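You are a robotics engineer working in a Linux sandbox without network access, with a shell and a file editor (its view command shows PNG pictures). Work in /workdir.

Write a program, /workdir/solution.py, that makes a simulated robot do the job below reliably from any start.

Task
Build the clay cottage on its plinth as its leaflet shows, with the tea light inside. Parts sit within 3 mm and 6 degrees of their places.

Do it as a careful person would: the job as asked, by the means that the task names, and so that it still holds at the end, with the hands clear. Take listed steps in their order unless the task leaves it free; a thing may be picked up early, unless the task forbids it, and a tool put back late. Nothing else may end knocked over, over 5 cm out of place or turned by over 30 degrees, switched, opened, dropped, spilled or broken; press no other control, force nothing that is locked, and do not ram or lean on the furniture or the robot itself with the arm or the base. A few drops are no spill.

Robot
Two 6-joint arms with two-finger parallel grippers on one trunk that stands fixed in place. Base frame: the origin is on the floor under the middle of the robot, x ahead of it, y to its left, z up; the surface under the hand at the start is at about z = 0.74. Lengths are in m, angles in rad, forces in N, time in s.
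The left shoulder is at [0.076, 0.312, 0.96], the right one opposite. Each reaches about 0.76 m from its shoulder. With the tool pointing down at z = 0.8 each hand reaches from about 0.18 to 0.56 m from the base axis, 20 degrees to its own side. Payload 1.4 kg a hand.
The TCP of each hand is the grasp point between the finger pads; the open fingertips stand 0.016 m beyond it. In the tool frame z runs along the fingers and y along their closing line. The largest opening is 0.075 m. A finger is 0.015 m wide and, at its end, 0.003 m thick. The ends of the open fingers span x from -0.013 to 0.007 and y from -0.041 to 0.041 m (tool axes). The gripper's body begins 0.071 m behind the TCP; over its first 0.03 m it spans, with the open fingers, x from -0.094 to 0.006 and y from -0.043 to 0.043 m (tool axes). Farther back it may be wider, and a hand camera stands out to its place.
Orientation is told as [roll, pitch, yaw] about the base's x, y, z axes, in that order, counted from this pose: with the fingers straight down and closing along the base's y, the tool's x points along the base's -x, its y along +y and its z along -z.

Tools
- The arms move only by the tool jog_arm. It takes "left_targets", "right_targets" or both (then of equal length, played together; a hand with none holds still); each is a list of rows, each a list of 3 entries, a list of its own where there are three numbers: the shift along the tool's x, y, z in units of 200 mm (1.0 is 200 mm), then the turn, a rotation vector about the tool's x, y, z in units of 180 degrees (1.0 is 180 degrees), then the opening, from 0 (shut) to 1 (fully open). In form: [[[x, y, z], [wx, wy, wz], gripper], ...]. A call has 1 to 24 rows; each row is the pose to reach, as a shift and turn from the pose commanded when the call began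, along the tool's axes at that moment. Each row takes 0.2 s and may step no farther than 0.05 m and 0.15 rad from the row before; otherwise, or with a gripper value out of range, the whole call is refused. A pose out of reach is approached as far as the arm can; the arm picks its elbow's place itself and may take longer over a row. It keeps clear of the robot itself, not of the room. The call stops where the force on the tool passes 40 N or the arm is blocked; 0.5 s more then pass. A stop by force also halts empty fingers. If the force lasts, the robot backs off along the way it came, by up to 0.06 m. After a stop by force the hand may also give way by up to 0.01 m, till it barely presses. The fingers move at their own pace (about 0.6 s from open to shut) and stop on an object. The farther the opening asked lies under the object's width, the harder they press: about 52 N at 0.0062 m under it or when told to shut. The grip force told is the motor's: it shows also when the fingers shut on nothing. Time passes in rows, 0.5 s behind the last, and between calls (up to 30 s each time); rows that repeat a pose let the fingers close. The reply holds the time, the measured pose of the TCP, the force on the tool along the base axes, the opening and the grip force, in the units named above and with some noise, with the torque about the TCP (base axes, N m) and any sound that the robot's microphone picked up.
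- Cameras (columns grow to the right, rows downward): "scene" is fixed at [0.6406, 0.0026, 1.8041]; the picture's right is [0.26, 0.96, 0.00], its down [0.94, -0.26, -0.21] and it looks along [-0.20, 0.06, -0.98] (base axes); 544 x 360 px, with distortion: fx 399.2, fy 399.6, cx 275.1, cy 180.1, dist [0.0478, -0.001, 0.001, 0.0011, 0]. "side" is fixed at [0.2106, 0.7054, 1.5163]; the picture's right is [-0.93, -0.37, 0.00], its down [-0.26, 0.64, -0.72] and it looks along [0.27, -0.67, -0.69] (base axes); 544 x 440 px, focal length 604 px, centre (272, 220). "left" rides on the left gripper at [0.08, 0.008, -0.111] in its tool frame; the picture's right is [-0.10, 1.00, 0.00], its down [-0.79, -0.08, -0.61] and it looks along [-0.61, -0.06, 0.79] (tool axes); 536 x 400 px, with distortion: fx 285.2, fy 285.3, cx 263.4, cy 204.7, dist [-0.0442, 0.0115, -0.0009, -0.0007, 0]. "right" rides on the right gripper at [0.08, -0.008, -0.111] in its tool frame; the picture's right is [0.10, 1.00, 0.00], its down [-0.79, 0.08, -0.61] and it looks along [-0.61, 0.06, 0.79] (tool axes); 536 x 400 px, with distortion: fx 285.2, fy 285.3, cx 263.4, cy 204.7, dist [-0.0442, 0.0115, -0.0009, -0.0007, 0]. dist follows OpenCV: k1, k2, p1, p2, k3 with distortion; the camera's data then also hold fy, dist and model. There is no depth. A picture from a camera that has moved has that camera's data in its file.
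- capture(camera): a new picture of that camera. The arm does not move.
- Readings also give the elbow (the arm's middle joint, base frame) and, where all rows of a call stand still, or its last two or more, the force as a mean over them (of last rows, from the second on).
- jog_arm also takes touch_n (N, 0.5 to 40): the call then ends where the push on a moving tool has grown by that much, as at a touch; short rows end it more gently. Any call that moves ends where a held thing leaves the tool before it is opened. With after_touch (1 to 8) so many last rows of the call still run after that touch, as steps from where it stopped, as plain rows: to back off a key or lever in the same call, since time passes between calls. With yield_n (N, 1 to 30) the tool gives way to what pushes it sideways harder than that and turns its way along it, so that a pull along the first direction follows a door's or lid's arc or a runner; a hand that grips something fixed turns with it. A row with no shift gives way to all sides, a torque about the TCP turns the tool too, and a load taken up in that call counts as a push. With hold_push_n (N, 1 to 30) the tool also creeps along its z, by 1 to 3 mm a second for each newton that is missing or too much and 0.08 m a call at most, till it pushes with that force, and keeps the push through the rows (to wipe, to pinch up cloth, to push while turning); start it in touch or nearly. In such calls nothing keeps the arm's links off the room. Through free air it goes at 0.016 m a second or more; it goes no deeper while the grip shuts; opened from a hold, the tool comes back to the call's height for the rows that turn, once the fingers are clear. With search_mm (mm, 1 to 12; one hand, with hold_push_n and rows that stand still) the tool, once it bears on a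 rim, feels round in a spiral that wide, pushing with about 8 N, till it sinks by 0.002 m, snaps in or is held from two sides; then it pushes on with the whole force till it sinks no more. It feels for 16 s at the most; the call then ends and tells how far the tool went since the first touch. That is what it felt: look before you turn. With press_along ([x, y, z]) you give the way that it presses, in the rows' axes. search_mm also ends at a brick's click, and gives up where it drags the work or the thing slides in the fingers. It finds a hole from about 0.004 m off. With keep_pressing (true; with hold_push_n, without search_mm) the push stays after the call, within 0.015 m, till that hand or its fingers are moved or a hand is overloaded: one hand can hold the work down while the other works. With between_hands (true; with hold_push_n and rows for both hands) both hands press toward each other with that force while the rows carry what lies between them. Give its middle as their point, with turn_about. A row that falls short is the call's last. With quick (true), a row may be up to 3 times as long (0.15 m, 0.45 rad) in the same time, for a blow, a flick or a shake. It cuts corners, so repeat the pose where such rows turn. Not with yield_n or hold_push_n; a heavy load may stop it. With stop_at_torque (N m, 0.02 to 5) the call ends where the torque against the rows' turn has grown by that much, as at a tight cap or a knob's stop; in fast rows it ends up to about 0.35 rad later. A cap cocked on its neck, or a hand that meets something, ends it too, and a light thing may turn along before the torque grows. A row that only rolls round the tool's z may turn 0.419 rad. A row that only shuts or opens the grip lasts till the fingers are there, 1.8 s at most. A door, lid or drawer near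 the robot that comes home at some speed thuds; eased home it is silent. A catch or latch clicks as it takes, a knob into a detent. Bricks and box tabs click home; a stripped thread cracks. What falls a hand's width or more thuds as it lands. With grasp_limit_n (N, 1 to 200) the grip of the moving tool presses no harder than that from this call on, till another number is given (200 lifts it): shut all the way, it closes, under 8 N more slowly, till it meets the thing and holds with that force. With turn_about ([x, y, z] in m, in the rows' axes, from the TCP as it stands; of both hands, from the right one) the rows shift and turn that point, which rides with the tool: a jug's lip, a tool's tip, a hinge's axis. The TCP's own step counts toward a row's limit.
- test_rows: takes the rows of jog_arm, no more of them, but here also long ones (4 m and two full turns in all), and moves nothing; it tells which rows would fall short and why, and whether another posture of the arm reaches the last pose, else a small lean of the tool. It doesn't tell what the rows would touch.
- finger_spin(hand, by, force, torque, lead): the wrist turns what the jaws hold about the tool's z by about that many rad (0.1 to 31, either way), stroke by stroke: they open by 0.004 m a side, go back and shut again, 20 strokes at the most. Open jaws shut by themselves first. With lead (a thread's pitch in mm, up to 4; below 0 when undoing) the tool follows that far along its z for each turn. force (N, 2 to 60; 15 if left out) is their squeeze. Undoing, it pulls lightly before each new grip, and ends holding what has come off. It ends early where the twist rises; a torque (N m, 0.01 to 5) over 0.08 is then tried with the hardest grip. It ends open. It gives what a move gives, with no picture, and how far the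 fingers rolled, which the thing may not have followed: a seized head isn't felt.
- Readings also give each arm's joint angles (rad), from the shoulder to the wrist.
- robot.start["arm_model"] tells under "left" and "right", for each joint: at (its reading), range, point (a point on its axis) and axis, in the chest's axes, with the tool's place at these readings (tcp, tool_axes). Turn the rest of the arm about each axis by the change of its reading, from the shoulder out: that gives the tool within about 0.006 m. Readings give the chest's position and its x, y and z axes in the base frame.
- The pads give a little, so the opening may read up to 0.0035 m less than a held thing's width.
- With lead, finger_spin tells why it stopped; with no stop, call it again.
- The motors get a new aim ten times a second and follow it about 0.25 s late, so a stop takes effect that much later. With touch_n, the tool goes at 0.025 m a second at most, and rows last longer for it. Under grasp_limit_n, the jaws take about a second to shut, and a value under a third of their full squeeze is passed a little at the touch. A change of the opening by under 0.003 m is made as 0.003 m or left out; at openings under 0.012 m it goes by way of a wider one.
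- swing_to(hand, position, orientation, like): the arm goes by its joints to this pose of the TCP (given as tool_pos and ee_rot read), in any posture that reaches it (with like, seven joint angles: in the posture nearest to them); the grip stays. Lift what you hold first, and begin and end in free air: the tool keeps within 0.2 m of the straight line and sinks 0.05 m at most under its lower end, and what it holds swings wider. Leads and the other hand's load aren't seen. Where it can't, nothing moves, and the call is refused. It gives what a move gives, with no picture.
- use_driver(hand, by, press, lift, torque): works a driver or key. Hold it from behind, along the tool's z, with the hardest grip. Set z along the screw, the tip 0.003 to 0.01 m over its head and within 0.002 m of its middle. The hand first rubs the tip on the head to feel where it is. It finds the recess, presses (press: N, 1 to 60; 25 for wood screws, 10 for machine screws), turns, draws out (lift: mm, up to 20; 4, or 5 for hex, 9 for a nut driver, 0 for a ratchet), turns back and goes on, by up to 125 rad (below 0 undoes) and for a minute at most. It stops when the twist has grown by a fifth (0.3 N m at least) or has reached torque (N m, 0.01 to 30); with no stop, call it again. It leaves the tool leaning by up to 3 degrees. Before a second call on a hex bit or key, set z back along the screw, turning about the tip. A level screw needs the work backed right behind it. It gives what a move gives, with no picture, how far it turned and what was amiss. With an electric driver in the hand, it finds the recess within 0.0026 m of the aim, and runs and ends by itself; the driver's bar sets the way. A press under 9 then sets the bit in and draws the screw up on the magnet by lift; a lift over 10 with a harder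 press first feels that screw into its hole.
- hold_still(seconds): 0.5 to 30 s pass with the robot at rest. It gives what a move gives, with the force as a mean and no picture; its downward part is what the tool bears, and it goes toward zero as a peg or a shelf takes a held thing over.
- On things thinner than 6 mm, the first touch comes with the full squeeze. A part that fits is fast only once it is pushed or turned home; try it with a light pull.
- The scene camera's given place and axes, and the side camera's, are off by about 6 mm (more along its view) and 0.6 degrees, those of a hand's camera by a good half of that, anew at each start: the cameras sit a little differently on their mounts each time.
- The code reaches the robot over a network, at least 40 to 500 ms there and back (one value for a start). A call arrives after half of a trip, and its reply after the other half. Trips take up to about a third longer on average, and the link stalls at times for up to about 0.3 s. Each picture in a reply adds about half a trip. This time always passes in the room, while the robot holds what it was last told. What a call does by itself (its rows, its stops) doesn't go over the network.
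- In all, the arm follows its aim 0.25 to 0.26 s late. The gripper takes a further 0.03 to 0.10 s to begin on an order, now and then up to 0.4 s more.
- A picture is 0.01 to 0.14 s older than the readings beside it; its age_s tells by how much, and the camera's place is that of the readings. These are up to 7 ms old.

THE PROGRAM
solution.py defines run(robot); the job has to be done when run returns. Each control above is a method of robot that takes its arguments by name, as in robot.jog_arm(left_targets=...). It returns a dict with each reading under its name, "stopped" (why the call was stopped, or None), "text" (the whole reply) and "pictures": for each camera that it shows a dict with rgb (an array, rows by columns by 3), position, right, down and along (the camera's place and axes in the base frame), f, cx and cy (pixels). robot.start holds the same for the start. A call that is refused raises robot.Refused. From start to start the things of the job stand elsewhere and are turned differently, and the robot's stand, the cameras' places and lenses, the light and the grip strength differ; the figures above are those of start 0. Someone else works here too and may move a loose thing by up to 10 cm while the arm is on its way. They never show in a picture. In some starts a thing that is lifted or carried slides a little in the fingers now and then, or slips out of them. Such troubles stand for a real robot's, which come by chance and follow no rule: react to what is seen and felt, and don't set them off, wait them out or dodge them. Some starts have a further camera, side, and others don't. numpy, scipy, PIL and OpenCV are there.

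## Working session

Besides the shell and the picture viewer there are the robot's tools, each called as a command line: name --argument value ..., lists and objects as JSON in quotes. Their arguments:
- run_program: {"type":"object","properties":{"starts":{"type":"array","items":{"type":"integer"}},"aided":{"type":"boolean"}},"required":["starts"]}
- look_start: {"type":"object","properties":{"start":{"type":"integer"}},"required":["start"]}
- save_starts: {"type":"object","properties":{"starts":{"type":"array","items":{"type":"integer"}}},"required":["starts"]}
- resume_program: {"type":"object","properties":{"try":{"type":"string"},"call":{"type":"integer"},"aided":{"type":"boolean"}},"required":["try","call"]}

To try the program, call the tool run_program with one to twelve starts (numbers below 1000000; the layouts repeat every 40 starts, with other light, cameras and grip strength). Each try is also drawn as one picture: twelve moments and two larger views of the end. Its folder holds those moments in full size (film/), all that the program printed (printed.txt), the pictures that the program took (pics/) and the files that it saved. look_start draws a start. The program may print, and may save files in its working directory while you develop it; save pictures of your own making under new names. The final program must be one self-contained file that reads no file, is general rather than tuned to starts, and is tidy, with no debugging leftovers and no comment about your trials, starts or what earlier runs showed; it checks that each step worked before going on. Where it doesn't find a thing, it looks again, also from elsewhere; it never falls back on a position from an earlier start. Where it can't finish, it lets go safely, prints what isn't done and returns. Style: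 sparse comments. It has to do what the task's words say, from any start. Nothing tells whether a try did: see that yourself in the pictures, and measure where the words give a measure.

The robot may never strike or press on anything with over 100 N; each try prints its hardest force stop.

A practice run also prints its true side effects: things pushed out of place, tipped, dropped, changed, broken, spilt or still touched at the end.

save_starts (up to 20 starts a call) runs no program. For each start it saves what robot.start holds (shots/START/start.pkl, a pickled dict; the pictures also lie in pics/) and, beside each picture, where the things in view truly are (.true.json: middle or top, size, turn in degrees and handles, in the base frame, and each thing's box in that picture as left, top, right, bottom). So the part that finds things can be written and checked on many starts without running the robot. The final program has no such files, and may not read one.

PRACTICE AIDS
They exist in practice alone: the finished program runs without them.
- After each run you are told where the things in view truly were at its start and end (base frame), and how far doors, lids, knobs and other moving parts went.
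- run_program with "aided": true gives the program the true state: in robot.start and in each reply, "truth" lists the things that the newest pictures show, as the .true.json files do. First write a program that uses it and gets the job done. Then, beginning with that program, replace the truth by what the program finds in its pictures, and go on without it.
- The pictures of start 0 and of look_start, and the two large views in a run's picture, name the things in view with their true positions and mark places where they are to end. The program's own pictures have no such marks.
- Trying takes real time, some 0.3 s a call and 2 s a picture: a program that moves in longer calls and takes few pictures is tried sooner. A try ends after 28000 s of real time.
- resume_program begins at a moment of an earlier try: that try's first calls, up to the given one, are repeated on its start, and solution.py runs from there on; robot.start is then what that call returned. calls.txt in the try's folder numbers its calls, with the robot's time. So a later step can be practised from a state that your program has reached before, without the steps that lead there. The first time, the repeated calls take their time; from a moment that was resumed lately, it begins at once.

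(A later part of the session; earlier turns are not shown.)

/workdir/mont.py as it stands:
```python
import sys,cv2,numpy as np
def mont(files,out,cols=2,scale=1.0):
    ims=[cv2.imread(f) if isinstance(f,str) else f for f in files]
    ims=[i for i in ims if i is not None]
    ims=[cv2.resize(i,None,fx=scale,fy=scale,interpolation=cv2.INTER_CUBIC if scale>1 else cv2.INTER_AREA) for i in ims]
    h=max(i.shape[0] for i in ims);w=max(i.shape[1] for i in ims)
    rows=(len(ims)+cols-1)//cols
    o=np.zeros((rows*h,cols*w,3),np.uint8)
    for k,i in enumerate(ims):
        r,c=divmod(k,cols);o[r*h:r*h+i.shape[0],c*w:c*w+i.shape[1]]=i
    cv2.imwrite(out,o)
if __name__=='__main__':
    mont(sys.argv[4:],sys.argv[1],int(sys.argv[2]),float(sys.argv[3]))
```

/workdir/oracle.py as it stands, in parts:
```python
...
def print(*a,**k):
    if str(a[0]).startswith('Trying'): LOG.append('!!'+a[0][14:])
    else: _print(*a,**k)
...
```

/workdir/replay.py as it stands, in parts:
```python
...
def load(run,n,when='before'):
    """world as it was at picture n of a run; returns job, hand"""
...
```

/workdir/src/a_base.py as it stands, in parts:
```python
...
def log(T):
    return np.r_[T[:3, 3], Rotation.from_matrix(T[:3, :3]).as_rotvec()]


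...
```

```bash
cd /workdir && cat src/e_view.py
```

```text
# ---------------------------------------------------------------- seeing

# Per material: log(red / green) and log(blue / green) against white, and log brightness against the table top.
PALETTE = np.array([(-0.03, 0.04, -2.5, -0.5), (-0.09, -0.22, -0.3, 0.9), (0, 0, -0.1, 1.2), (0.11, -0.2, -0.2, 1.0),
                    (0.55, -0.22, -0.6, 0.9), (-0.5, 0.4, -1.2, 0.6), (0.3, -0.26, -1.2, 0.3), (-0.36, -0.29, -1.4, 0.2),
                    (-0.2, -0.6, -0.7, 0.8), (0.03, -0.04, -0.7, 0.6), (0.22, -0.55, -0.3, 1.0), (-0.01, -0.06, -0.4, 1.2), (-0.17, -0.04, -0.7, 0.4)])


class Match:
    """How well a body's model agrees with a picture."""

    def __init__(self, edges=0, worth=0.0, fit=0.0, pixels=0, fill=0.0):
        self.edges, self.worth, self.fit, self.pixels, self.fill = edges, worth, fit, pixels, fill

    @property
    def good(self):
        return self.edges >= 12 and self.fit > 0.55 and (self.fill > 0.4 or self.pixels < 30)

    @property
    def absent(self):
        return self.edges >= 40 and self.pixels > 150 and self.fit + self.fill / 2 < 0.85 and not self.good


def support(found):
    """The length of edges that agree, beyond what chance would give."""
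    return sum(match.worth * (match.fit - 0.35) for match in found.values() if match.good)


class Trace:
    """A body's edge samples in a picture. Twists are motions of the body along the camera's axes."""

    def __init__(self, view, body):
        self.view, self.body, self.twist, self.fit = view, body, np.zeros(6), 0.0
        i, self.normal, *self.sides, self.worth = view.outline(body)
        to_camera = inv(view.camera.T)
        self.X = app(to_camera @ body.T, body.model.points[i])
        self.uv = view.lens.pixel(self.X)
        self.D = adjoint(to_camera) @ (body.jacobian() - view.camera.jacobian())
        self.prior = self.D @ body.filter.P @ self.D.T
        J = self.motion(self.X)
        self.doubt = np.percentile(np.sqrt(((J @ self.prior) * J).sum(1).clip(0)), 90) if len(i) else 0
        self.reach = np.ceil(np.clip(3 * self.doubt + 1.5, 3, 45))

    def edges(self):
        offset, weight = self.view.crossings(self.uv, self.normal, self.reach, *self.sides)
        if self.body not in self.view.screens:
            weight = weight * ~self.view.lens.pick(self.view.hidden, self.uv[:, None] + offset[..., None] * self.normal[:, None])
        return offset, weight

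    def motion(self, X):
        """How far, in pixels, a twist moves the samples along their normals."""
        along = self.normal * self.view.lens.f
        g = np.c_[along / X[:, 2:], -(along * X[:, :2]).sum(1) / X[:, 2] ** 2]
        return np.c_[g, np.cross(X, g)]

    def expected(self):
        return ((self.view.lens.pixel(app(exp(self.twist), self.X)) - self.uv) * self.normal).sum(1)

    def votes(self, shifts, width):
        step = 1 + len(self.uv) // 200
        offset, weight, normal, worth = (values[::step] for values in (*self.edges, self.normal, self.worth))
        return (weight * np.exp(-0.5 * ((offset - (shifts @ normal.T)[..., None]) / width) ** 2)).max(2) @ worth * step

    def equations(self, width, expected=None):
        """The information and the pull of the edges that lie about where they are expected."""
        (offset, weight), now = self.edges, self.expected()
        odds = weight * np.exp(-0.5 * ((offset - (now if expected is None else expected)[:, None]) / width) ** 2)
        odds /= odds.sum(1, keepdims=True) + 0.08
        trust, J = odds.sum(1), self.motion(app(exp(self.twist), self.X))
        weighted = J.T * (trust * self.worth / (0.8 * width) ** 2)
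        return weighted @ J, weighted @ ((odds * offset).sum(1) / trust.clip(1e-9) - now + J @ self.twist)

    def softened(self, width, expected=None, coarse=False):
        """The same, allowing for the model's own errors."""
        information, pull = self.equations(width, expected)
        about = adjoint(pose(self.X.mean(0)))
        floor = about @ np.diag(np.square(spread(0.08, 0.08) * (1 + 3 * self.X[:, 2].mean()) * (4 if coarse else 1))) @ about.T
        soften = np.linalg.inv(np.eye(6) + information @ floor) / (6 if coarse else 1)
        return soften @ information, soften @ pull

    def judge(self, tolerance):
        offset, weight = self.edges
        self.fit = ((weight > 0.15) & (np.abs(offset - self.expected()[:, None]) < tolerance)).any(1) @ self.worth / self.worth.sum()
        if self.twist @ np.linalg.solve(self.prior + 1e-12 * np.eye(6), self.twist) > 45:
            self.fit = min(self.fit, 0.3)


class View:
    """One picture, and the bodies that are expected in it."""

    def __init__(self, camera, picture, bodies, screens):
        self.camera, self.bodies, self.screens = camera, bodies, screens
        self.lens = Lens(picture)
        self.image = picture['rgb'].astype(np.float32)
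        self.grid = np.stack(np.meshgrid(np.arange(self.lens.w), np.arange(self.lens.h)), -1).astype(np.float32)
        self.flat = cv2.GaussianBlur(self.lens.sample(self.image, self.grid), (0, 0), 0.7)
        self.found, self.shown, self.drawn = collections.defaultdict(Match), [], []
        self.refresh()
        self.balance()

    def refresh(self):
        """Draws the bodies anew if any of them has moved."""
        shown, to_camera = [b for b in self.bodies + self.screens if b.known], inv(self.camera.T)
        drawn = [to_camera @ b.T for b in shown]
        if shown == self.shown and np.allclose(drawn, self.drawn, atol=1e-6):
            return
        self.shown, self.drawn = shown, drawn
        self.near, self.item, self.face = draw(self.lens, [(b.model, T) for b, T in zip(self.shown, self.drawn)])
        self.farthest = cv2.erode(self.near, np.ones((3, 3)))
        self.mat = np.full(self.item.shape, -1, np.int8)
        self.shade = np.ones(self.item.shape, np.float32)
        self.areas = np.bincount(self.item.ravel() + 1, minlength=len(shown) + 1)[1:]
        for k in np.flatnonzero(self.areas):
            body, here = shown[k], self.item == k
            self.mat[here] = body.model.mats[self.face[here]]
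            self.shade[here] = self.shading(body)[self.face[here]]
        self.hidden = cv2.dilate(np.uint8(self.mat == DARK), np.ones((7, 7))) > 0

    @staticmethod
    def shading(body):
        return (0.7 + 0.3 * body.model.normals @ body.T[2, :3]) * np.where(body.model.sunk, 0.6, 1)

    def ground(self, uv, height):
        rays = self.lens.ray(uv) @ self.camera.T[:3, :3].T
        eye = self.camera.T[:3, 3]
        return eye + rays * ((height - eye[2]) / np.minimum(rays[..., 2:], -1e-6))

    @staticmethod
    def tones(rgb):
        level = np.log(rgb.clip(0) + 8)
        return np.stack([level[..., 0] - level[..., 1], level[..., 2] - level[..., 1], level.max(-1)], -1)

    def balance(self):
        """Takes the camera's colour cast and exposure from the bare table top."""
        x, y, _ = np.moveaxis(self.ground(self.grid[::4, ::4], TABLE), -1, 0)
        bare = (self.item[::4, ::4] < 0) & (x > 0.2) & (x < 0.8) & (np.abs(y) < 0.42)
        tones = self.tones(self.flat[::4, ::4][bare])
        cloth = getattr(self.camera, 'cloth', np.array([-0.14, -0.11, 5.0]))
        for width in 0.08, 0.06, 0.04, 0.04:
            weight = np.exp(-0.5 * (norm(tones[:, :2] - cloth[:2]) / width) ** 2) * (tones[:, 2] > 4.4) * (tones[:, 2] < 5.4)
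            cloth = (weight @ tones + 50 * cloth) / (weight.sum() + 50)
        self.camera.cloth = cloth
        self.neutral = np.float32(cloth - (*PALETTE[CLOTH, :2], 0))

    def balanced(self, rgb):
        """Tones without the cast, which itself fades in the highlights."""
        return self.tones(rgb) - self.neutral * (1 - ((rgb[..., 1:2] - 200) / 55).clip(0, 1) * np.float32((0.8, 0.8, 0)))

    def likeness(self, rgb, mat, lenient=1.0):
        """From 0 to 1, how much colours look like a material, be it pale with light or deep in shade."""
        tone, proto = self.balanced(rgb), np.float32(PALETTE[mat])
        hue, size = proto[..., :2], norm(proto[..., :2])
        depth = ((tone[..., :2] * hue).sum(-1) / (size ** 2 + 1e-6)).clip(0.65, 1.6)
        miss = norm(tone[..., :2] - depth[..., None] * hue) / (0.04 + 0.13 * size)
        stray = (tone[..., 2] - tone[..., 2].clip(proto[..., 2], proto[..., 3])) / 0.2
        glare = ((rgb.min(-1) - 225) / 20).clip(0, 1) * (size < 0.1) * (proto[..., 3] > 1)
        return np.maximum(np.exp(-0.5 * (miss ** 2 + (stray / lenient ** 2) ** 2) / lenient ** 2), glare)

    def outline(self, body):
        """The body's edge samples that should show, with the side on which its face lies and what lies beyond."""
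        k = self.shown.index(body)
        model, T, lens = body.model, self.drawn[k], self.lens
        X = app(T, model.points)
        front = ((model.normals @ T[:3, :3].T)[model.sides] * X[:, None]).sum(2) < 0
        uv = lens.pixel(X)
        along = lens.pixel(X + model.spacing * model.tangents @ T[:3, :3].T) - uv
        length = norm(along).clip(1e-9)
        normal = np.c_[along[:, 1], -along[:, 0]] / length[:, None] * np.where(front[:, :1], 1, -1)
        face = np.where(front[:, 0], model.sides[:, 0], model.sides[:, 1])
        ok = (front[:, 0] != front[:, 1]) | (front.all(1) & model.sharp)
        ok &= lens.inside(uv, 5) & (X[:, 2] > 0.02) & (length > 0.25 * model.spacing * lens.f[0] / X[:, 2].clip(0.02))
        ok &= lens.pick(self.farthest, uv) < 1 / (X[:, 2] * 0.985).clip(0.01)
        ok &= lens.pick(self.mat, uv + 1.6 * normal) == model.mats[face]
        beyond = lens.pick(self.mat, uv - 1.6 * normal)
        if body in self.screens:
            ok &= (beyond != DARK) & (model.points[:, 2] > -0.05) & (uv[:, 1] < 0.71 * lens.h)
        else:
            ok &= ~lens.pick(self.hidden, uv)
        contrast = np.log(self.shading(body)[face] / lens.pick(self.shade, uv - 1.6 * normal))
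        crease = beyond == model.mats[face]
        ok &= ~crease | (np.abs(contrast) > 0.2)
        i = np.flatnonzero(ok)
        return i, normal[i], model.mats[face[i]], beyond[i], contrast[i], np.minimum(length[i] / 6, 1) * np.where(crease[i], 0.6, 1)

    def crossings(self, uv, normal, reach, mat, beyond, contrast):
        """Along each normal: the offsets of the likeliest edges in the picture, and their weights."""
        steps = np.arange(-reach - 2.5, reach + 2.6, 0.5)
        lines = uv[:, None] + steps[:, None] * normal[:, None]
        profile = np.mean([self.lens.sample(self.image, lines + w * normal[:, None, ::-1] * (1, -1)) for w in (-1.2, 0, 1.2)], 0)
        slope = gaussian_filter1d(profile, 1.3, axis=1, order=1) * 2
        strength = norm(slope)
        peak = np.zeros_like(strength)
        peak[:, 4:-4] = strength[:, 4:-4] * (strength[:, 4:-4] > strength[:, 3:-5]) * (strength[:, 4:-4] >= strength[:, 5:-3])
        j = np.argsort(-peak, 1)[:, :3 + int(reach) // 5].clip(4, len(steps) - 5)
        row = np.arange(len(uv))[:, None]
        a, b, c = strength[row, j - 1], strength[row, j], strength[row, j + 1]
        offset = steps[j] + 0.25 * ((a - c) / np.minimum(a - 2 * b + c, -1e-6)).clip(-2, 2)
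        inner, outer = (self.likeness(profile[row, j + o], mat[:, None], 1.7) for o in (4, -4))
        polarity = slope[row, j].sum(2) * np.sign(contrast)[:, None] > 0
        darker = profile[row, j + np.where(contrast > 0, -4, 4)[:, None]].max(2) < 0.6 * profile[row, j + np.where(contrast > 0, 4, -4)[:, None]].max(2)
        crease = polarity * np.maximum(inner, outer) * np.maximum(np.minimum(inner, outer), 0.7 * darker)
        border = inner * (1.05 - outer / (outer + inner + 1e-3) * 1.6).clip(0.1, 1)
        weight = np.where((mat == beyond)[:, None], crease, border) * ((peak[row, j] - 3) / 8).clip(0, 1)
        return offset, weight

    def align(self, traces, coarse=False):
        """Draws the models onto the picture's edges together. The filter is told of those that agree, which are returned."""
        filter, starts, widths = self.camera.filter, [None] * len(traces), [max(trace.doubt, 0.8) for trace in traces]
        if coarse:
            reach = max(trace.reach for trace in traces)
            shifts, width = np.array(list(itertools.product(np.linspace(-reach, reach, 21), repeat=2))), max(reach / 8, 1.5)
            shift = shifts[np.argmax(sum(trace.votes(shifts, width) for trace in traces) * np.exp(-0.1 * (norm(shifts) / reach) ** 2))]
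            starts, widths = [trace.normal @ shift for trace in traces], [1.5 * width] * len(traces)
        D = np.concatenate([trace.D for trace in traces])
        prior, finest = D @ filter.P @ D.T, 1.0 if coarse else 0.7
        for widths in np.geomspace(widths, finest, 9):
            informations, pulls = zip(*map(Trace.softened, traces, widths, starts))
            twists = prior @ np.linalg.solve(np.eye(len(D)) + block_diag(*informations) @ prior, np.concatenate(pulls))
            for trace, twist in zip(traces, twists.reshape(-1, 6)):
                trace.twist = twist
            starts = [None] * len(traces)
        for trace in traces:
            trace.judge(1.6 if coarse else 1.1)
        agreeing = [trace for trace in traces if trace.fit > (0.4 if coarse else 0.55)]
        if agreeing:
            informations, pulls = zip(*[trace.softened(finest, None, coarse) for trace in agreeing])
            filter.update(np.concatenate([trace.D for trace in agreeing]), block_diag(*informations), np.concatenate(pulls))
        return agreeing

    def fill(self, body):
        """How many pixels the body should cover, and the share of them that have its colours."""
        here = cv2.erode(np.uint8(self.item == self.shown.index(body)), np.ones((3, 3))) > 0
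        rows, columns = np.nonzero(here & (~self.hidden | (body in self.screens)) & (self.shade > 0.5))
        if not len(rows):
            return 0, 0.0
        few = np.s_[rows[::1 + len(rows) // 800], columns[::1 + len(rows) // 800]]
        return len(rows), np.mean(self.likeness(self.flat[few], self.mat[few], 1.5) > 0.25)

    def match(self, bodies):
        """Fits bodies to the picture: coarsely, one group after another, while their places are in doubt, then all at once."""
        before, rounds, drawn, lost = self.camera.filter.state(), collections.Counter(), set(), []
        while True:
            self.refresh()
            traces = [Trace(self, body) for body in bodies if body not in [trace.body for trace in lost] and self.pixels(body)]
            traces = [trace for trace in traces if len(trace.uv) >= 12]
            groups = collections.defaultdict(list)
            for trace in traces:
                if trace.reach > 7 and rounds[trace.body] < 2:
                    groups[trace.body.root].append(trace)
            if not groups:
                break
            group = max(groups.values(), key=lambda group: sum(trace.worth.sum() for trace in group))
            rounds.update(trace.body for trace in group)
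            agreeing = self.align(group, coarse=True)
            drawn.update(trace.body for trace in agreeing)
            lost += [] if agreeing else group
        if traces:
            self.align(traces)
        found = {trace.body: Match(len(trace.uv), trace.worth.sum(), trace.fit, *self.fill(trace.body)) for trace in traces + lost}
        misled = [body for body in drawn if body in found and not found[body].good]
        if misled:
            self.camera.filter.restore(before)
            found.update(self.match([body for body in bodies if body not in misled]))
        return found

    def explain(self, bodies, suspects, enough=0.8):
        """Fits bodies, and tries for each suspect that fits poorly the changes that are given for it, each with the proof that it needs."""
        filter = self.camera.filter
        before = filter.state()
        best, after = self.match(bodies), filter.state()
        for group, changes in suspects:
            kept, bar = before, 0
            for proof, change in changes:
                matches = [best[body] for body in group if body in best]
                worth = sum(match.worth for match in matches)
                if sum(match.edges for match in matches) < 20 or sum(match.worth * match.fit for match in matches) > enough * worth:
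                    break
                filter.restore(before)
                change()
                changed, found = filter.state(), self.match(bodies)
                needed = proof * max(0.12 * worth, 6)
                if support(found) - needed > support(best) - bar:
                    best, after, kept, bar = found, filter.state(), changed, needed
            before = kept
        filter.restore(after)
        self.found.update(best)

    def pixels(self, body):
        return self.areas[self.shown.index(body)] if body in self.shown else 0

    def cloth(self):
        red, blue, _ = np.moveaxis(self.balanced(self.flat), -1, 0)
        return (self.likeness(self.flat, CLOTH, 1.3) > 0.3) & (red < -0.11) & (red < blue - 0.06)

    def table_top(self):
        """The outline of the table, as far as the picture shows it."""
        _, labels, stats, _ = cv2.connectedComponentsWithStats(cv2.morphologyEx(np.uint8(self.cloth()), cv2.MORPH_OPEN, np.ones((3, 3))))
        areas = stats[1:, cv2.CC_STAT_AREA]
        rows, columns = np.nonzero(np.isin(labels, 1 + np.flatnonzero(areas > 0.08 * areas.max())))
        points = self.ground(np.c_[columns, rows], TABLE)[:, :2]
        points = points[norm(points) < 1.3]
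        return points[ConvexHull(points).vertices]

    def over(self, outline):
        """The pixels in which the inside of an outline on the table would show."""
        equations = ConvexHull(outline).equations
        coarse = (self.ground(self.grid[::2, ::2], TABLE)[..., :2] @ equations[:, :2].T + equations[:, 2]).max(-1) < 0
        return cv2.resize(np.uint8(coarse), None, fx=2, fy=2, interpolation=cv2.INTER_NEAREST)[:self.lens.h, :self.lens.w] > 0

    def search(self, group, attitudes, unseen, floor):
        """Tries a group of models in each attitude on each patch of its main colour. Returns the best score and pose."""
        model = group[0][0]
        main, pad = model.mats[0], 300
        mats = {mat for member, _ in group for mat in member.mats}
        like = {mat: self.likeness(self.flat, mat, 1.15 if mat == main else 1.6) for mat in mats}
        patches = cv2.morphologyEx(np.uint8((like[main] > 0.4) & ~unseen), cv2.MORPH_CLOSE, np.ones((3, 3)))
        level = np.log(self.flat.max(-1) + 8)
        like['sunk'] = ((cv2.dilate(level, np.ones((7, 7))) - level) / 0.5).clip(0, 1)
        like['around'] = 0.4 * like[main] + 0.5 * (1 - self.likeness(self.flat, CLOTH, 2)) * (self.item < 0)
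        like = {key: np.pad(np.float32(np.where(unseen, 0.3, image)), pad, constant_values=0.3) for key, image in like.items()}
        _, _, stats, centres = cv2.connectedComponentsWithStats(patches)
        to_camera, best = inv(self.camera.T), (0.0, None)
        for (_, _, width, height, area), centre in zip(stats[1:], centres[1:]):
            ground = floor(self.ground(centre, TABLE + 0.015))
            size = model.radius * self.lens.f[0] / app(to_camera, self.ground(centre, ground))[2]
            if not max(0.2 * size ** 2, 12) < area < 12 * size ** 2:
                continue
            reach = int(min(0.5 * size + 0.5 * max(max(width, height) - 2 * size, 0) + 3, 90))
            for R in attitudes:
                verts = model.verts @ R.T
                lift = ground - verts[:, 2].min()
                middle = pose(R=R) @ pose(model.middle * (1, 1, 0))
                middle[2, 3] = verts[:, 2].mean()
                T = pose(self.ground(centre, lift + middle[2, 3]) - middle[:3, 3], R)
                score, shift = self.correlate([(m, to_camera @ T @ local) for m, local in group], like, pad, reach)
                if score > best[0]:
                    uv = self.lens.pixel(app(to_camera, T[:3, 3]))
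                    best = score, pose(self.ground(uv + shift, T[2, 3]), R)
        return best

    def correlate(self, items, like, pad, reach):
        """The best shift of a drawing on the maps of likeness, and its score."""
        _, item, face = draw(self.lens, items)
        x, y, w, h = cv2.boundingRect(np.uint8(item >= 0))
        if np.sum(item >= 0) < 40:
            return 0.0, None
        rim = int(np.clip(0.06 * max(w, h), 4, 12))
        item, face = (np.pad(image[y:y + h, x:x + w], rim, constant_values=-1) for image in (item, face))
        mat, sunk = np.full(item.shape, -1), np.zeros(item.shape, bool)
        for k, (model, _) in enumerate(items):
            mat[item == k], sunk[item == k] = model.mats[face[item == k]], model.sunk[face[item == k]]
        masks = {'sunk': sunk, **{key: (mat == key) & ~sunk for key in np.unique(mat[mat >= 0])}}
        window = np.s_[y + pad - rim - reach:y + pad + h + rim + reach, x + pad - rim - reach:x + pad + w + rim + reach]

        def mean(key, mask):
            return cv2.matchTemplate(like[key][window], np.float32(mask), cv2.TM_CCORR) / max(mask.sum(), 1)

        weights = {key: np.sqrt(mask.sum()) * (0.4 if key == 'sunk' else 1) for key, mask in masks.items() if mask.sum() > 16}
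        score = sum(weight * mean(key, masks[key]) for key, weight in weights.items()) / max(sum(weights.values()), 1)
        inner, outer = (cv2.dilate(np.uint8(item >= 0), np.ones((2 * r + 1,) * 2)) for r in (1, rim))
        _, top, _, at = cv2.minMaxLoc(np.float32(score - mean('around', outer - inner)))
        return top, np.array(at) - reach

    def blobs(self, unseen, width):
        """Patches on the table of at least that width: their outlines, and the shares of white and of dark in them."""
        size = 2 * int(width / 2 * self.lens.f[0] / (self.camera.T[2, 3] - TABLE)) + 1
        other = np.uint8(~self.cloth() & ~unseen)
        other = cv2.morphologyEx(other, cv2.MORPH_CLOSE, np.ones((3, 3)))
        count, labels = cv2.connectedComponents(cv2.morphologyEx(other, cv2.MORPH_OPEN, cv2.getStructuringElement(cv2.MORPH_ELLIPSE, (size, size))))
        for k in range(1, count):
            rows, columns = np.nonzero(labels == k)
            points = np.float32(self.ground(np.c_[columns, rows], TABLE)[:, :2] / MM)
            outline = cv2.approxPolyDP(cv2.convexHull(points), 3, True)[:, 0]
            if len(outline) > 2:
                yield outline, *(np.mean(self.likeness(self.flat[rows, columns], mat, 1.5) > 0.4) for mat in (WHITE, DARK))

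    def leaflets(self, unseen):
        """Wedges for the leaflets, which lean back from a foot that faces the robot."""
        cloth = self.cloth()
        for outline, white, _ in self.blobs(unseen, 0.07):
            if white < 0.45 or cv2.contourArea(outline) < 6000:
                continue
            sides = np.roll(outline, -1, 0) - outline
            k = np.argmax(-sides[:, 1] * (sides[:, 1] / norm(sides)) ** 4)
            T = spot(*outline[k], TABLE / MM, np.arctan2(sides[k, 0], -sides[k, 1]) / DEG)
            x, y, _ = app(inv(T), np.c_[outline * MM, np.full(len(outline), TABLE)]).T / MM
            ends = np.array([y[x < 60].min(), y[x < 60].max()])
            beyond = self.lens.pixel(app(inv(self.camera.T) @ T, np.array([(10, ends[0] - 25, 0), (10, ends[1] + 25, 0)]) * MM))
            hidden = ~(self.lens.inside(beyond, 0) & self.lens.pick(cloth, beyond))
            ends += np.array([-1, 1]) * (10 + hidden * max(420 - np.ptp(ends), 0))
            yield Block(Model().plate([(0, 0), (200, 0), (146, 265), (140, 265)], np.ptp(ends), WHITE).done(100, 25), T @ spot(0, ends.mean(), 0))

    def clutter(self, unseen, width):
        """Blocks for whatever else stands on the table; dark and white things are taken for tall ones."""
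        return [Block(Model().prism(outline, 0, 75 if max(white, dark) > 0.4 else 35, CLOTH).done(100, 20), pose((0, 0, TABLE)))
                for outline, white, dark in self.blobs(unseen, width)]
```

```bash
cd /workdir && sed -n 326,360p runs/029_start81/log.txt | cut -c1-200
```

```text
1020   #192 L at[-0.3 -0.1 -0.8 -0.1 -0.3 0.2]  PL:114/0.95/1.00
1020   #193 R at[-0.1 0.4 -0.1 -0.0 -0.6 0.1] lag[-0.9  0.3  0.2] PL:146/0.56/0.91 fen:154/0.65/0.91
1020   FEEL fen 180/1/14 (-2.3 -1.3 11.6 t5.7 l7.5) (-2.9 3.3 4.7 t6.1 l7.4) (-3.2 0.4 1.5 t6.1 l-0.1) (2.6 0.6 0.8 t5.3 l-0.0) (1.2 0.4 -0.8 t0.1 l-0.2) seen (0.1 -0.3 -0.4 t0.6 l-0.0) pl 0.1
1020 IN fen 12 1
1026   OPEN fen [-0.6 -0.9  0.4] [ 0.2  0.  -0.1]
1029   #194 L at[0.0 0.0 0.0 -0.0 0.0 0.0]  PL:115/0.94/1.00
1029   #195 R at[0.1 0.4 0.0 -0.4 -0.0 0.4] lag[-1.6  0.  -4.3] PL:173/0.83/0.96 fen:286/0.94/1.00
1029 DONE fence [0.1 0.4 0.0 -0.4 -0.0 0.4] True
1050   #196 L   PL:416/0.96/1.00 r1:346/0.85/0.93
1050 GRASP roof 1 right cost 2.2 pitch 52 [635.  70. 739.] take [-6.  0. 23.]
1058   #197 R to[-78.4 0.8 -61.7 -2.3 -7.5 3.0] lag[-0.9  0.8  5.2]
1058 TROUBLE in grasp the roof is not where it was
1077 LOCATE plinth True
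1088   #198 L   PL:405/0.87/0.99
1088   found plinth [396.   9. 754.] -58
1088 LOCATE roof 1 True
1094   #199 L   PL:173/0.97/1.00 r1:308/0.93/0.95
1094   found roof 1 [635.  69. 739.] 10
1114   #200 L   PL:359/0.94/1.00 w1:197/0.46/0.91 r1:343/0.87/0.93
1114 GRASP roof 1 right cost 2.5 pitch 52 [635.  69. 739.] take [-6.  0. 23.]
1124   #201 R to[-79.0 0.4 -62.4 -2.2 -7.2 2.5] lag[-1.1 -1.   4. ]
1124 TROUBLE in grasp the roof is not where it was
1144 LOCATE plinth True
1152   #202 R   PL:306/0.69/0.91 gW:169/0.41/0.81 w2:116/0.20/0.36
1152   found plinth [395.   9. 754.] -58
1152 LOCATE roof 1 True
1170   #203 L   PL:280/0.96/1.00 r1:369/0.97/0.95
1170   found roof 1 [635.  69. 739.] 10
1187   #204 L   PL:384/0.95/1.00 r1:366/0.87/0.91
1187 GRASP roof 1 right cost 2.6 pitch 52 [635.  69. 739.] take [-6.  0. 23.]
1197   #205 R to[-79.1 3.3 -61.3 -2.2 -7.2 2.6] lag[-0.7  1.3  3.7]
1197 TROUBLE in grasp the roof is not where it was
1216 LOCATE plinth True
1224   #206 R   PL:211/0.71/0.99 gW:237/0.47/0.85
1224   found plinth [395.   9. 754.] -58
```

```bash
cd /workdir && grep -n "GRASP chimney" runs/029_start94/log.txt; n=$(grep -n "GRASP chimney" runs/029_start94/log.txt | head -1 | cut -d: -f1); sed -n "$n,+60p" runs/029_start94/log.txt | cut -c1-200; cat pv.py rv.py
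```

```text
362:1024 GRASP chimney right cost 0.4 pitch 7 [ 379. -211.  746.] take [ 1. -0. 32.]
1024 GRASP chimney right cost 0.4 pitch 7 [ 379. -211.  746.] take [ 1. -0. 32.]
1031   #209 R to[-12.0 3.7 -80.1 -0.2 -0.3 0.3] lag[-0.4  0.1  2.6] PL:371/0.98/1.00 PB:176/0.92/1.00 chi:121/0.98/0.97
1033   #210 R to[-7.1 1.5 -45.4 -0.0 -0.1 0.0] lag[0.1 1.1 3.6] PL:314/0.99/1.00 PB:145/1.00/1.00 chi:127/0.96/0.97
1034   #211 R to[-4.2 0.6 -23.2 0.1 -0.0 -0.1] lag[0.5 2.4 3.7] PL:226/0.99/1.00 PB:129/1.00/1.00 chi:120/0.96/0.98
1035   #212 R to[-0.7 -0.5 -0.6 0.1 0.1 -0.2] lag[1.5 2.5 3.2] PL:114/0.99/1.00 PB:114/1.00/1.00 chi:100/0.94/0.99
1037   SHUT chi [ 0.2  0.4 -0.2] [-0.  -0.3 -0. ]
1037   gripped 17.5 of 18.5
1040   #213 R  lag[-1.7  0.4 -2.3] PL:321/0.95/1.00 chi:82/0.94/0.99
1040 PLACE chimney in hand [-0.3 0.1 -1.2 0.1 0.6 -0.0] pitch 7
1047   #214 L at[2.1 -2.0 38.7 0.3 0.4 0.0]  PL:219/0.87/1.00 chi:34/0.53/1.00
1047   #215 R at[2.4 -2.6 38.4 0.3 0.3 -0.2] lag[-1.1  0.6  1.6] PL:211/0.89/0.99 chi:81/0.77/0.76 MOVED rid[-10.5 -0.5 3.5 1.4 25.1 0.4]
1053   #216 L at[0.8 5.6 21.9 -24.5 -2.7 0.5]  PL:218/0.85/1.00 r1:113/0.52/0.91 chi:54/0.72/1.00 MOVED rid[-0.7 -1.7 3.3 -1.2 -1.0 -0.5]
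1053   #217 R at[2.6 4.1 19.9 -24.4 -3.1 0.5] lag[-1.   1.   1.5] PL:224/0.92/1.00 rid:103/0.15/0.96 chi:80/0.82/0.94
1053 INSERT chimney 11
1057   #218 L at[3.3 0.2 15.3 -23.9 -3.9 0.2]  PL:222/0.86/0.99 r1:108/0.53/0.98 chi:48/0.70/1.00
1057   #219 R at[3.4 -0.1 15.3 -23.9 -3.9 0.1] lag[0.1 0.1 1.7] PL:246/0.93/1.00 chi:80/0.83/0.95
1062   #220 L at[3.7 -4.8 6.5 -23.5 -3.7 -0.0]  PL:224/0.86/1.00 r1:105/0.46/0.93 chi:23/0.84/1.00
1062   #221 R at[3.2 -5.4 7.5 -23.5 -3.8 -0.1] lag[0.  0.5 0.8] PL:228/0.89/1.00 chi:70/0.75/0.92
1062   FEEL chi 180/1/0 (-0.2 0.0 10.9 t0.0 l-0.6) (0.4 0.1 3.1 t-0.1 l-0.2) (0.2 1.2 1.9 t-0.1 l-0.2) seen (0.6 1.8 1.7 t-0.2 l-0.3) pl 0.0
1062 IN chi 11 1
1068   OPEN chi [-0.1  0.6  0.2] [-0. -0.  0.]
1070   #222 L at[3.9 -4.4 5.2 -23.2 -4.0 -0.1]  PL:224/0.86/1.00 w2:121/0.55/0.99 r1:109/0.39/0.95 chi:119/0.17/0.11
1070   #223 R at[3.9 -4.4 5.2 -23.2 -4.0 -0.1] lag[-0.7  1.   1.2] PL:224/0.92/1.00 chi:91/0.07/0.60
1070 LOCATE chimney True
1079   #224 R at[3.9 -4.4 5.2 -23.2 -4.0 -0.1]  PL:363/0.92/0.99 chi:100/0.04/0.54
1079 LOCATE plinth True
1098   #225 R   PL:225/0.78/0.98 r1:162/0.51/0.89 chi:126/0.00/0.04
1098   found plinth [353.   9. 753.] -48
1103   #226 R   PL:93/0.98/1.00
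1112   #227 S   PL:443/0.97/1.00
1118   #228 L   PL:156/0.97/0.99
1121   #229 L   PL:237/0.72/1.00
1125   #230 R   PL:504/0.91/0.99 rid:241/0.25/0.93
1136   #231 R   PL:358/0.92/1.00 MOVED rid[-1.1 -0.1 0.4 -0.1 2.7 -0.2]
1142   #232 L   PL:92/0.83/1.00
1145   #233 R   PL:209/0.93/1.00
1145 TROUBLE in locate the chimney is nowhere to be seen
1158 LOCATE plinth True
1166   #234 R   PL:375/0.89/0.99 rid:125/0.36/0.95
1166   found plinth [353.   9. 753.] -48
1166 LOCATE ridge True
1172   #235 R at[-0.8 -0.6 -0.2 0.4 -0.2 -0.1]  PL:320/0.85/0.99 rid:209/0.63/1.00 MOVED rid[10.6 1.8 -2.0 0.3 -24.7 0.1]
1172   found ridge [362.  18. 825.] -48
1181 LOCATE plinth True
1188   #236 R   PL:257/0.85/0.99
1188   found plinth [353.   9. 753.] -48
1188 LOCATE chimney False
1194   #237 S   PL:454/0.98/1.00
1200   #238 L   PL:366/0.93/1.00
1205   #239 L   PL:150/0.69/1.00
1209   #240 R   PL:461/0.91/0.99
1214   #241 R  
1218   #242 L  
1221   #243 R  
1221 TROUBLE in locate the chimney is nowhere to be seen
1232 LOCATE plinth True
1240   #244 R   PL:265/0.84/0.99
1240   found plinth [353.   9. 753.] -48
1240 LOCATE chimney False
1247   #245 S   PL:476/0.98/0.99 rid:169/0.54/1.00
1252   #246 L   PL:428/0.81/1.00
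# pv.py RUN out cols scale n1 n2 ... : montage of pictures (hand pictures turned upright)
import sys,glob,cv2
from mont import mont
run=glob.glob('/workdir/runs/'+sys.argv[1])[0]
fs=sorted(glob.glob(run+'/pics/*.png'),key=lambda f:(int(f.split('/')[-1].split('_')[0]),f));off=0 if len(glob.glob(run+'/pics/000_*.png'))==4 else 1
ims=[]
for n in sys.argv[5:]:
    f=fs[int(n)-off];im=cv2.imread(f)
    if 'left' in f or 'right' in f: im=im[::-1,::-1].copy()
    cv2.putText(im,'#'+n+f.split('_')[-1][0],(4,16),0,0.55,(0,0,255),2);ims.append(im)
mont(ims,sys.argv[2],int(sys.argv[3]),float(sys.argv[4]))
# rv.py RUN out when n1 n2 ... : overlays of the believed state (before/after) on pictures, cropped round the focus part
exec(open('/workdir/replay.py').read())
def ov(run,n,when,name=None,half=90,scale=3):
    j,h,e=load(run,n,when);w=j.world;v=w.view(h);im=overlay(v,scale,flip=False)
    if name:
        b=w[name];c=v.lens.bend(v.lens.pixel(app(inv(v.camera.T)@b.T,b.model.middle)))
        x,y=np.clip(c,half,(v.lens.w-half,v.lens.h-half)).astype(int)*scale;im=im[y-half*scale:y+half*scale,x-half*scale:x+half*scale]
    im=im[::-1,::-1].copy() if h else im.copy()
    cv2.putText(im,'#%d %s'%(n,when),(4,16),0,0.55,(0,0,255),2);return im
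if __name__=='__main__':
    run=glob.glob('/workdir/runs/'+sys.argv[1])[0].split('/')[-1]
    ims=[ov(run,int(n),sys.argv[3],sys.argv[4] if sys.argv[4]!='-' else None,scale=3 if sys.argv[4]!='-' else 2) for n in sys.argv[5:]]
    mont(ims,sys.argv[2],3 if sys.argv[4]!='-' else 2)
```

```bash
cd /workdir && python3 pv.py 029_start81 v/a.png 2 1 196 197 && python3 rv.py 029_start94 v/b.png after rid 214 215 216 217 2>&1 | tail -1; python3 rv.py 029_start94 v/b.png after ridge 214 215 216 217 218 219
```

```text
KeyError: 'rid'
```

View /workdir/v/a.png

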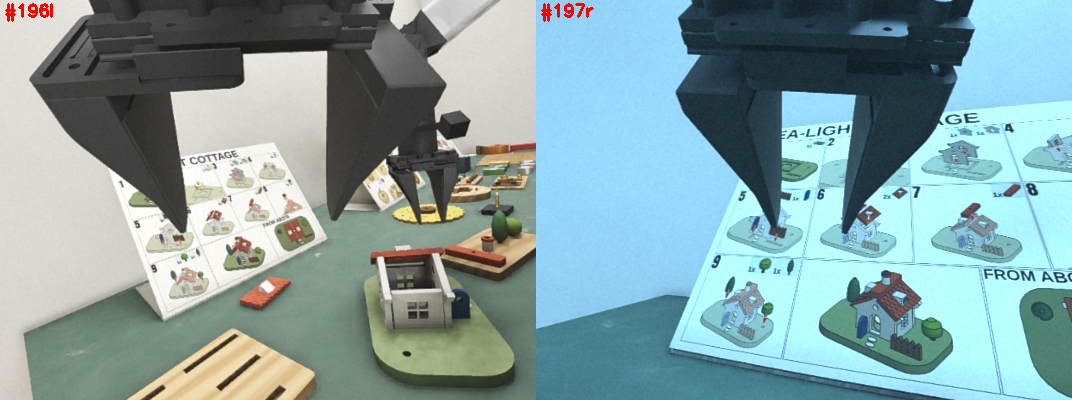

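View /workdir/v/b.png

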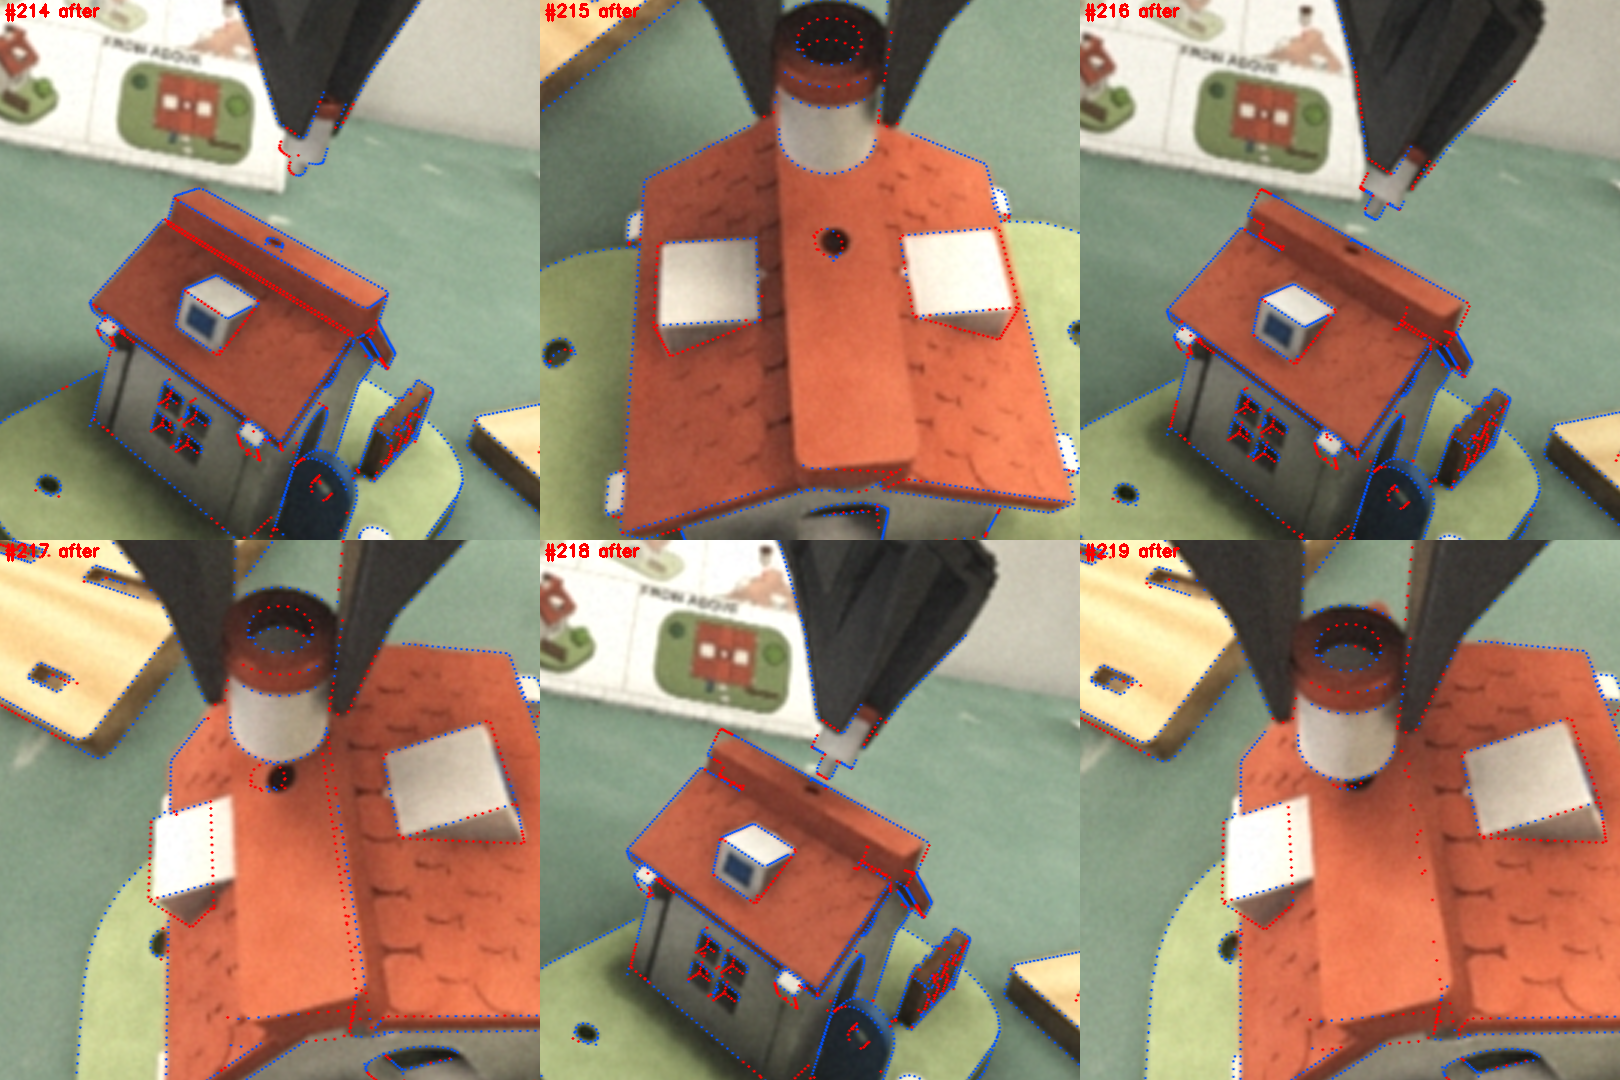

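```bash
cd /workdir && grep -l "slipped" runs/0*/printed.txt | tr '\n' ' '; echo; n=$(grep -n "TROUBLE" runs/029_start50/log.txt | head -1 | cut -d: -f1); grep -n "SLIDE\|GRASP\|DRAG" runs/029_start50/log.txt | head -30 | cut -c1-170; sed -n "$((n-12)),+45p" runs/029_start50/log.txt | cut -c1-180
```

```text
runs/015_start11/printed.txt runs/023_start21/printed.txt runs/025_start24/printed.txt runs/025_start32/printed.txt 
24: 149 GRASP tea light left cost 0.1 pitch 8 [375.  72. 741.] take [-1. -1. 23.]
49: 194 SLIDE plinth [563.  62.] -180 by [-165.  -14.] -33
50: 203 GRASP plinth left cost 0.2 pitch 22 [563.  62. 753.] take [ 4. 12.  7.]
59: 236   DRAG 0/2.4/z0.0 8/2.8/z0.3 15/3.4/z0.2 24/3.7/z1.1 35/3.8/z-0.5 45/4.0/z0.1 55/4.2/z0.6 67/4.2/z0.0 78/4.2/z0.6 90/4.1/z0.5 102/4.1/z-0.3 113/4.2/z0.1 123/4.3/z
65: 262 GRASP tea light left cost 0.1 pitch 7 [422. 202. 741.] take [-1. -1. 23.]
89: 306 SLIDE slotted board [578. 277.] -74 by [-57.  -8.] 0
90: 328 GRASP wall 1 left cost 1.1 pitch 15 [565. 328. 745.] take [ 0.  0. 45.]
97: 350   DRAG 0/2.5/z0.0 4/3.4/z0.2 14/3.7/z-0.1 27/3.6/z-0.2 41/3.4/z-0.1 51/3.6/z0.2
103: 377 GRASP doorway gable left cost 0.3 pitch 23 [564. 336. 746.] take [ 0.  0. 68.]
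127: 425 SLIDE slotted board [527. 270.] -73 by [39.  5.] -1
128: 435 GRASP wall 1 left cost 0.9 pitch 7 [512. 320. 745.] take [ 0.  0. 45.]
135: 453   DRAG 0/2.5/z0.0 3/3.6/z-0.1 23/2.6/z-0.2 27/3.6/z0.5
140: 462 SLIDE slotted board [562. 275.] -76 by [-43.  -4.] 0
141: 462 GRASP wall 1 left cost 0.9 pitch 7 [549. 327. 745.] take [ 0.  0. 45.]
148: 485   DRAG 0/2.5/z0.0 11/2.6/z0.5 23/2.6/z-0.4 33/2.8/z0.5
153: 494 SLIDE slotted board [525. 273.] -73 by [42.  4.] -1
154: 494 GRASP wall 1 left cost 1.0 pitch 8 [510. 324. 745.] take [ 0.  0. 45.]
161: 514   DRAG 0/2.5/z0.0 4/3.5/z0.6 32/1.6/z0.8 31/2.8/z-0.0 33/4.0/z0.1
166: 522 SLIDE slotted board [572. 279.] -77 by [-52.  -6.] 0
167: 522 GRASP wall 1 left cost 0.9 pitch 15 [560. 330. 746.] take [ 0.  0. 45.]
174: 549   DRAG 0/2.5/z0.0 7/3.1/z-0.8 18/3.3/z-0.3 32/3.0/z-0.4 46/2.8/z-0.7
179: 558 SLIDE slotted board [527. 274.] -74 by [42.  3.] 0
180: 558 GRASP wall 1 left cost 1.0 pitch 15 [511. 323. 746.] take [ 0.  0. 45.]
187: 579   DRAG 0/2.5/z0.0 4/3.5/z0.1 22/2.8/z0.2 23/4.1/z-0.5
192: 588 SLIDE slotted board [579. 278.] -77 by [-61.  -6.] 0
193: 588 GRASP wall 1 left cost 1.1 pitch 22 [567. 329. 746.] take [ 0.  0. 45.]
202: 623   DRAG 0/2.5/z0.0 7/3.0/z-0.2 21/2.8/z-1.3 32/3.0/z-0.3 43/3.1/z-0.3
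208: 643 GRASP window gable left cost 0.8 pitch 37 [590. 234. 745.] take [ 0.  0. 68.]
234: 702 SLIDE slotted board [525. 272.] -77 by [46.  3.] 2
235: 712 GRASP wall 1 left cost 0.9 pitch 14 [514. 324. 745.] take [ 0.  0. 45.]
 980   #185 L at[-1.1 -1.0 16.9 -8.0 5.7 0.4] lag[1.1 0.3 1.8] PL:364/0.79/0.99 fen:60/0.91/1.00
 996   #186 R at[-0.1 -0.3 0.1 0.1 -0.3 -0.1]  PL:218/0.90/1.00 fen:158/0.79/1.00
 996   #187 L at[0.3 0.4 0.1 0.2 0.3 -0.0] lag[ 1.3 -0.5  0.4] PL:278/0.84/1.00 gW:101/0.48/0.80 w2:128/0.14/0.35 fen:13/0.67/1.00
 996   FEEL fen 0/1/14 (-1.3 -1.0 13.8 t5.7 l8.0) (-4.4 2.3 4.1 t6.2 l7.6) (-4.9 -0.3 2.7 t6.3 l0.4) (-1.3 -0.7 2.4 t6.1 l-0.0) (-2.4 -0.4 -1.9 t0.5 l-0.2) seen (0.3 0.3 -0.0 t0.3 
 996 IN fen 12 1
1000   OPEN fen [-0.1 -0.3  0.3] [ 1.  -0.   0.8]
1002   #188 R at[0.1 -0.0 -0.1 0.1 -0.0 0.1]  PL:219/0.90/1.00 fen:291/0.82/1.00
1002   #189 L at[0.0 0.3 -0.2 -0.0 0.2 -0.0] lag[-2.3 -1.  -1.6] PL:269/0.84/1.00 fen:148/0.98/1.00
1002 DONE fence [0.0 0.3 -0.2 -0.0 0.2 -0.0] True
1020   #190 R   PL:466/0.94/1.00 SB:322/0.96/0.99 door:90/0.38/0.85
1020 GRASP door left cost 0.4 pitch 1 [523. 216. 745.] take [ 0.  0. 38.]
1030   #191 L to[-3.3 0.6 -78.0 0.0 -0.0 -0.2] lag[ 1.9 -1.1  2. ] PL:363/0.93/1.00 SB:292/0.95/0.98 door:80/0.23/0.55
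1030 TROUBLE in grasp the door is not where it was
1046 LOCATE plinth True
1052   #192 L   PL:363/0.83/0.99
1052   found plinth [399.  44. 753.] 149
1052 LOCATE doorway gable True
1052   #193 L at[-0.1 -0.5 -0.1 -0.8 -0.1 -0.2]  PL:365/0.83/0.99 gD:222/0.82/0.99
1052   found doorway gable [409.  61. 745.] -32
1052 LOCATE window gable True
1055   #194 L at[0.4 -0.1 -0.1 -0.0 0.1 -0.1]  PL:304/0.89/1.00 gW:219/0.81/0.97
1055   found window gable [376.   6. 745.] -32
1055 LOCATE door True
1060   #195 L   SB:672/0.91/1.00 door:117/0.66/0.95 MOVED door[0.3 -1.4 0.8 -8.7 1.0 2.5]
1060   found door [522. 215. 745.] -79
1078   #196 R   PL:253/0.93/1.00 SB:715/0.96/1.00 door:87/0.46/0.77
1078 GRASP door left cost 1.0 pitch 1 [522. 215. 745.] take [ 0.  0. 38.]
1082   #197 L to[0.0 12.5 -75.9 7.0 2.8 0.1] lag[ 0.6 -0.8  1.5] PL:39/0.90/1.00 SB:526/0.85/0.99 door:99/0.40/0.89
1082 TROUBLE in grasp the door is not where it was
1096 LOCATE plinth True
1103   #198 L   PL:331/0.77/0.99
1103   found plinth [399.  44. 753.] 149
1103 LOCATE doorway gable True
1103   #199 L at[-0.1 -0.4 -0.1 -0.7 -0.1 -0.3]  PL:334/0.77/0.99 gD:266/0.91/0.99
1103   found doorway gable [409.  61. 745.] -32
1103 LOCATE window gable True
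1106   #200 L at[0.4 -0.2 -0.2 -0.0 0.1 -0.1]  PL:330/0.84/1.00 gW:212/0.83/0.98
1106   found window gable [376.   5. 745.] -32
1106 LOCATE door True
1110   #201 L   PL:313/0.91/0.99 SB:657/0.94/0.99 door:89/0.39/0.91
1110 LOCATE slotted board True
1110   #202 L   PL:320/0.90/0.99 SB:661/0.95/1.00
1110   found slotted board [567. 276. 754.] -79
1110   #203 L   PL:318/0.91/1.00 SB:659/0.95/1.00
1116   #204 S   PL:652/0.94/0.99 SB:879/0.82/0.98
1122   #205 L   SB:589/0.93/0.97 door:128/0.30/0.82
```

```bash
cd /workdir && cat chk.py | head -30; python3 - <<'E'
import pickle,numpy as np
L=pickle.load(open('/workdir/runs/029_start50/log.pkl','rb'))
last=None
for e in L:
    for t in e['truth'] or []:
        if 'door' in t['name'] and 'gable' not in t['name']:
            s={k:v for k,v in t.items() if k not in('box','name','boxes')}
            key=(tuple(np.round(t.get('size',[0]),3)))
            if key!=last: print(e['n'],s);last=key
E
python3 rv.py 029_start50 v/b.png after door 190 191 195 196 197 201
```

```text
# chk.py RUNS : true end errors (aided logs)
exec(open('/workdir/errs.py').read().split("if __name__")[0])
for d in sorted(sum([glob.glob('/workdir/runs/'+a+'*') for a in sys.argv[1:]],[])):
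    S=pickle.load(open(d+'/log.pkl','rb'));last={}
    for e in S[-8:]:
        names={x['name'] for x in e['truth'] or []}
        for n in names:
            l=[x for x in e['truth'] if x['name']==n]
            if len(l)>=len(last.get(n,[])): last[n]=l
    pl=last['cottage plinth'][0];out=[]
    for kind in PLACES:
        V=MODELS[kind].verts;m=(V.min(0)+V.max(0))/2
        for t in last.get(TN.get(kind,kind),[]):
            c=rz(pl['yaw']*DEG).T@(np.array(t['centre'])-pl['centre'])+(0,0,-0.007)
            def mid(P): W=app(P,V);return (W.min(0)+W.max(0))/2
            g=min((c-app(P,m) for P in PLACES[kind]),key=norm)*1e3
            out.append('%s %.1f/%d'%(kind[:3],norm(g) if kind!='roof' else g[1],t['tilt']))
    print(d[-11:],' '.join(out))
5 {'centre': [0.527, 0.221, 0.768], 'size': [0.022, 0.007, 0.045], 'yaw': -73.0, 'tilt': 0, 'foot_top_z': [0.746, 0.791]}
```

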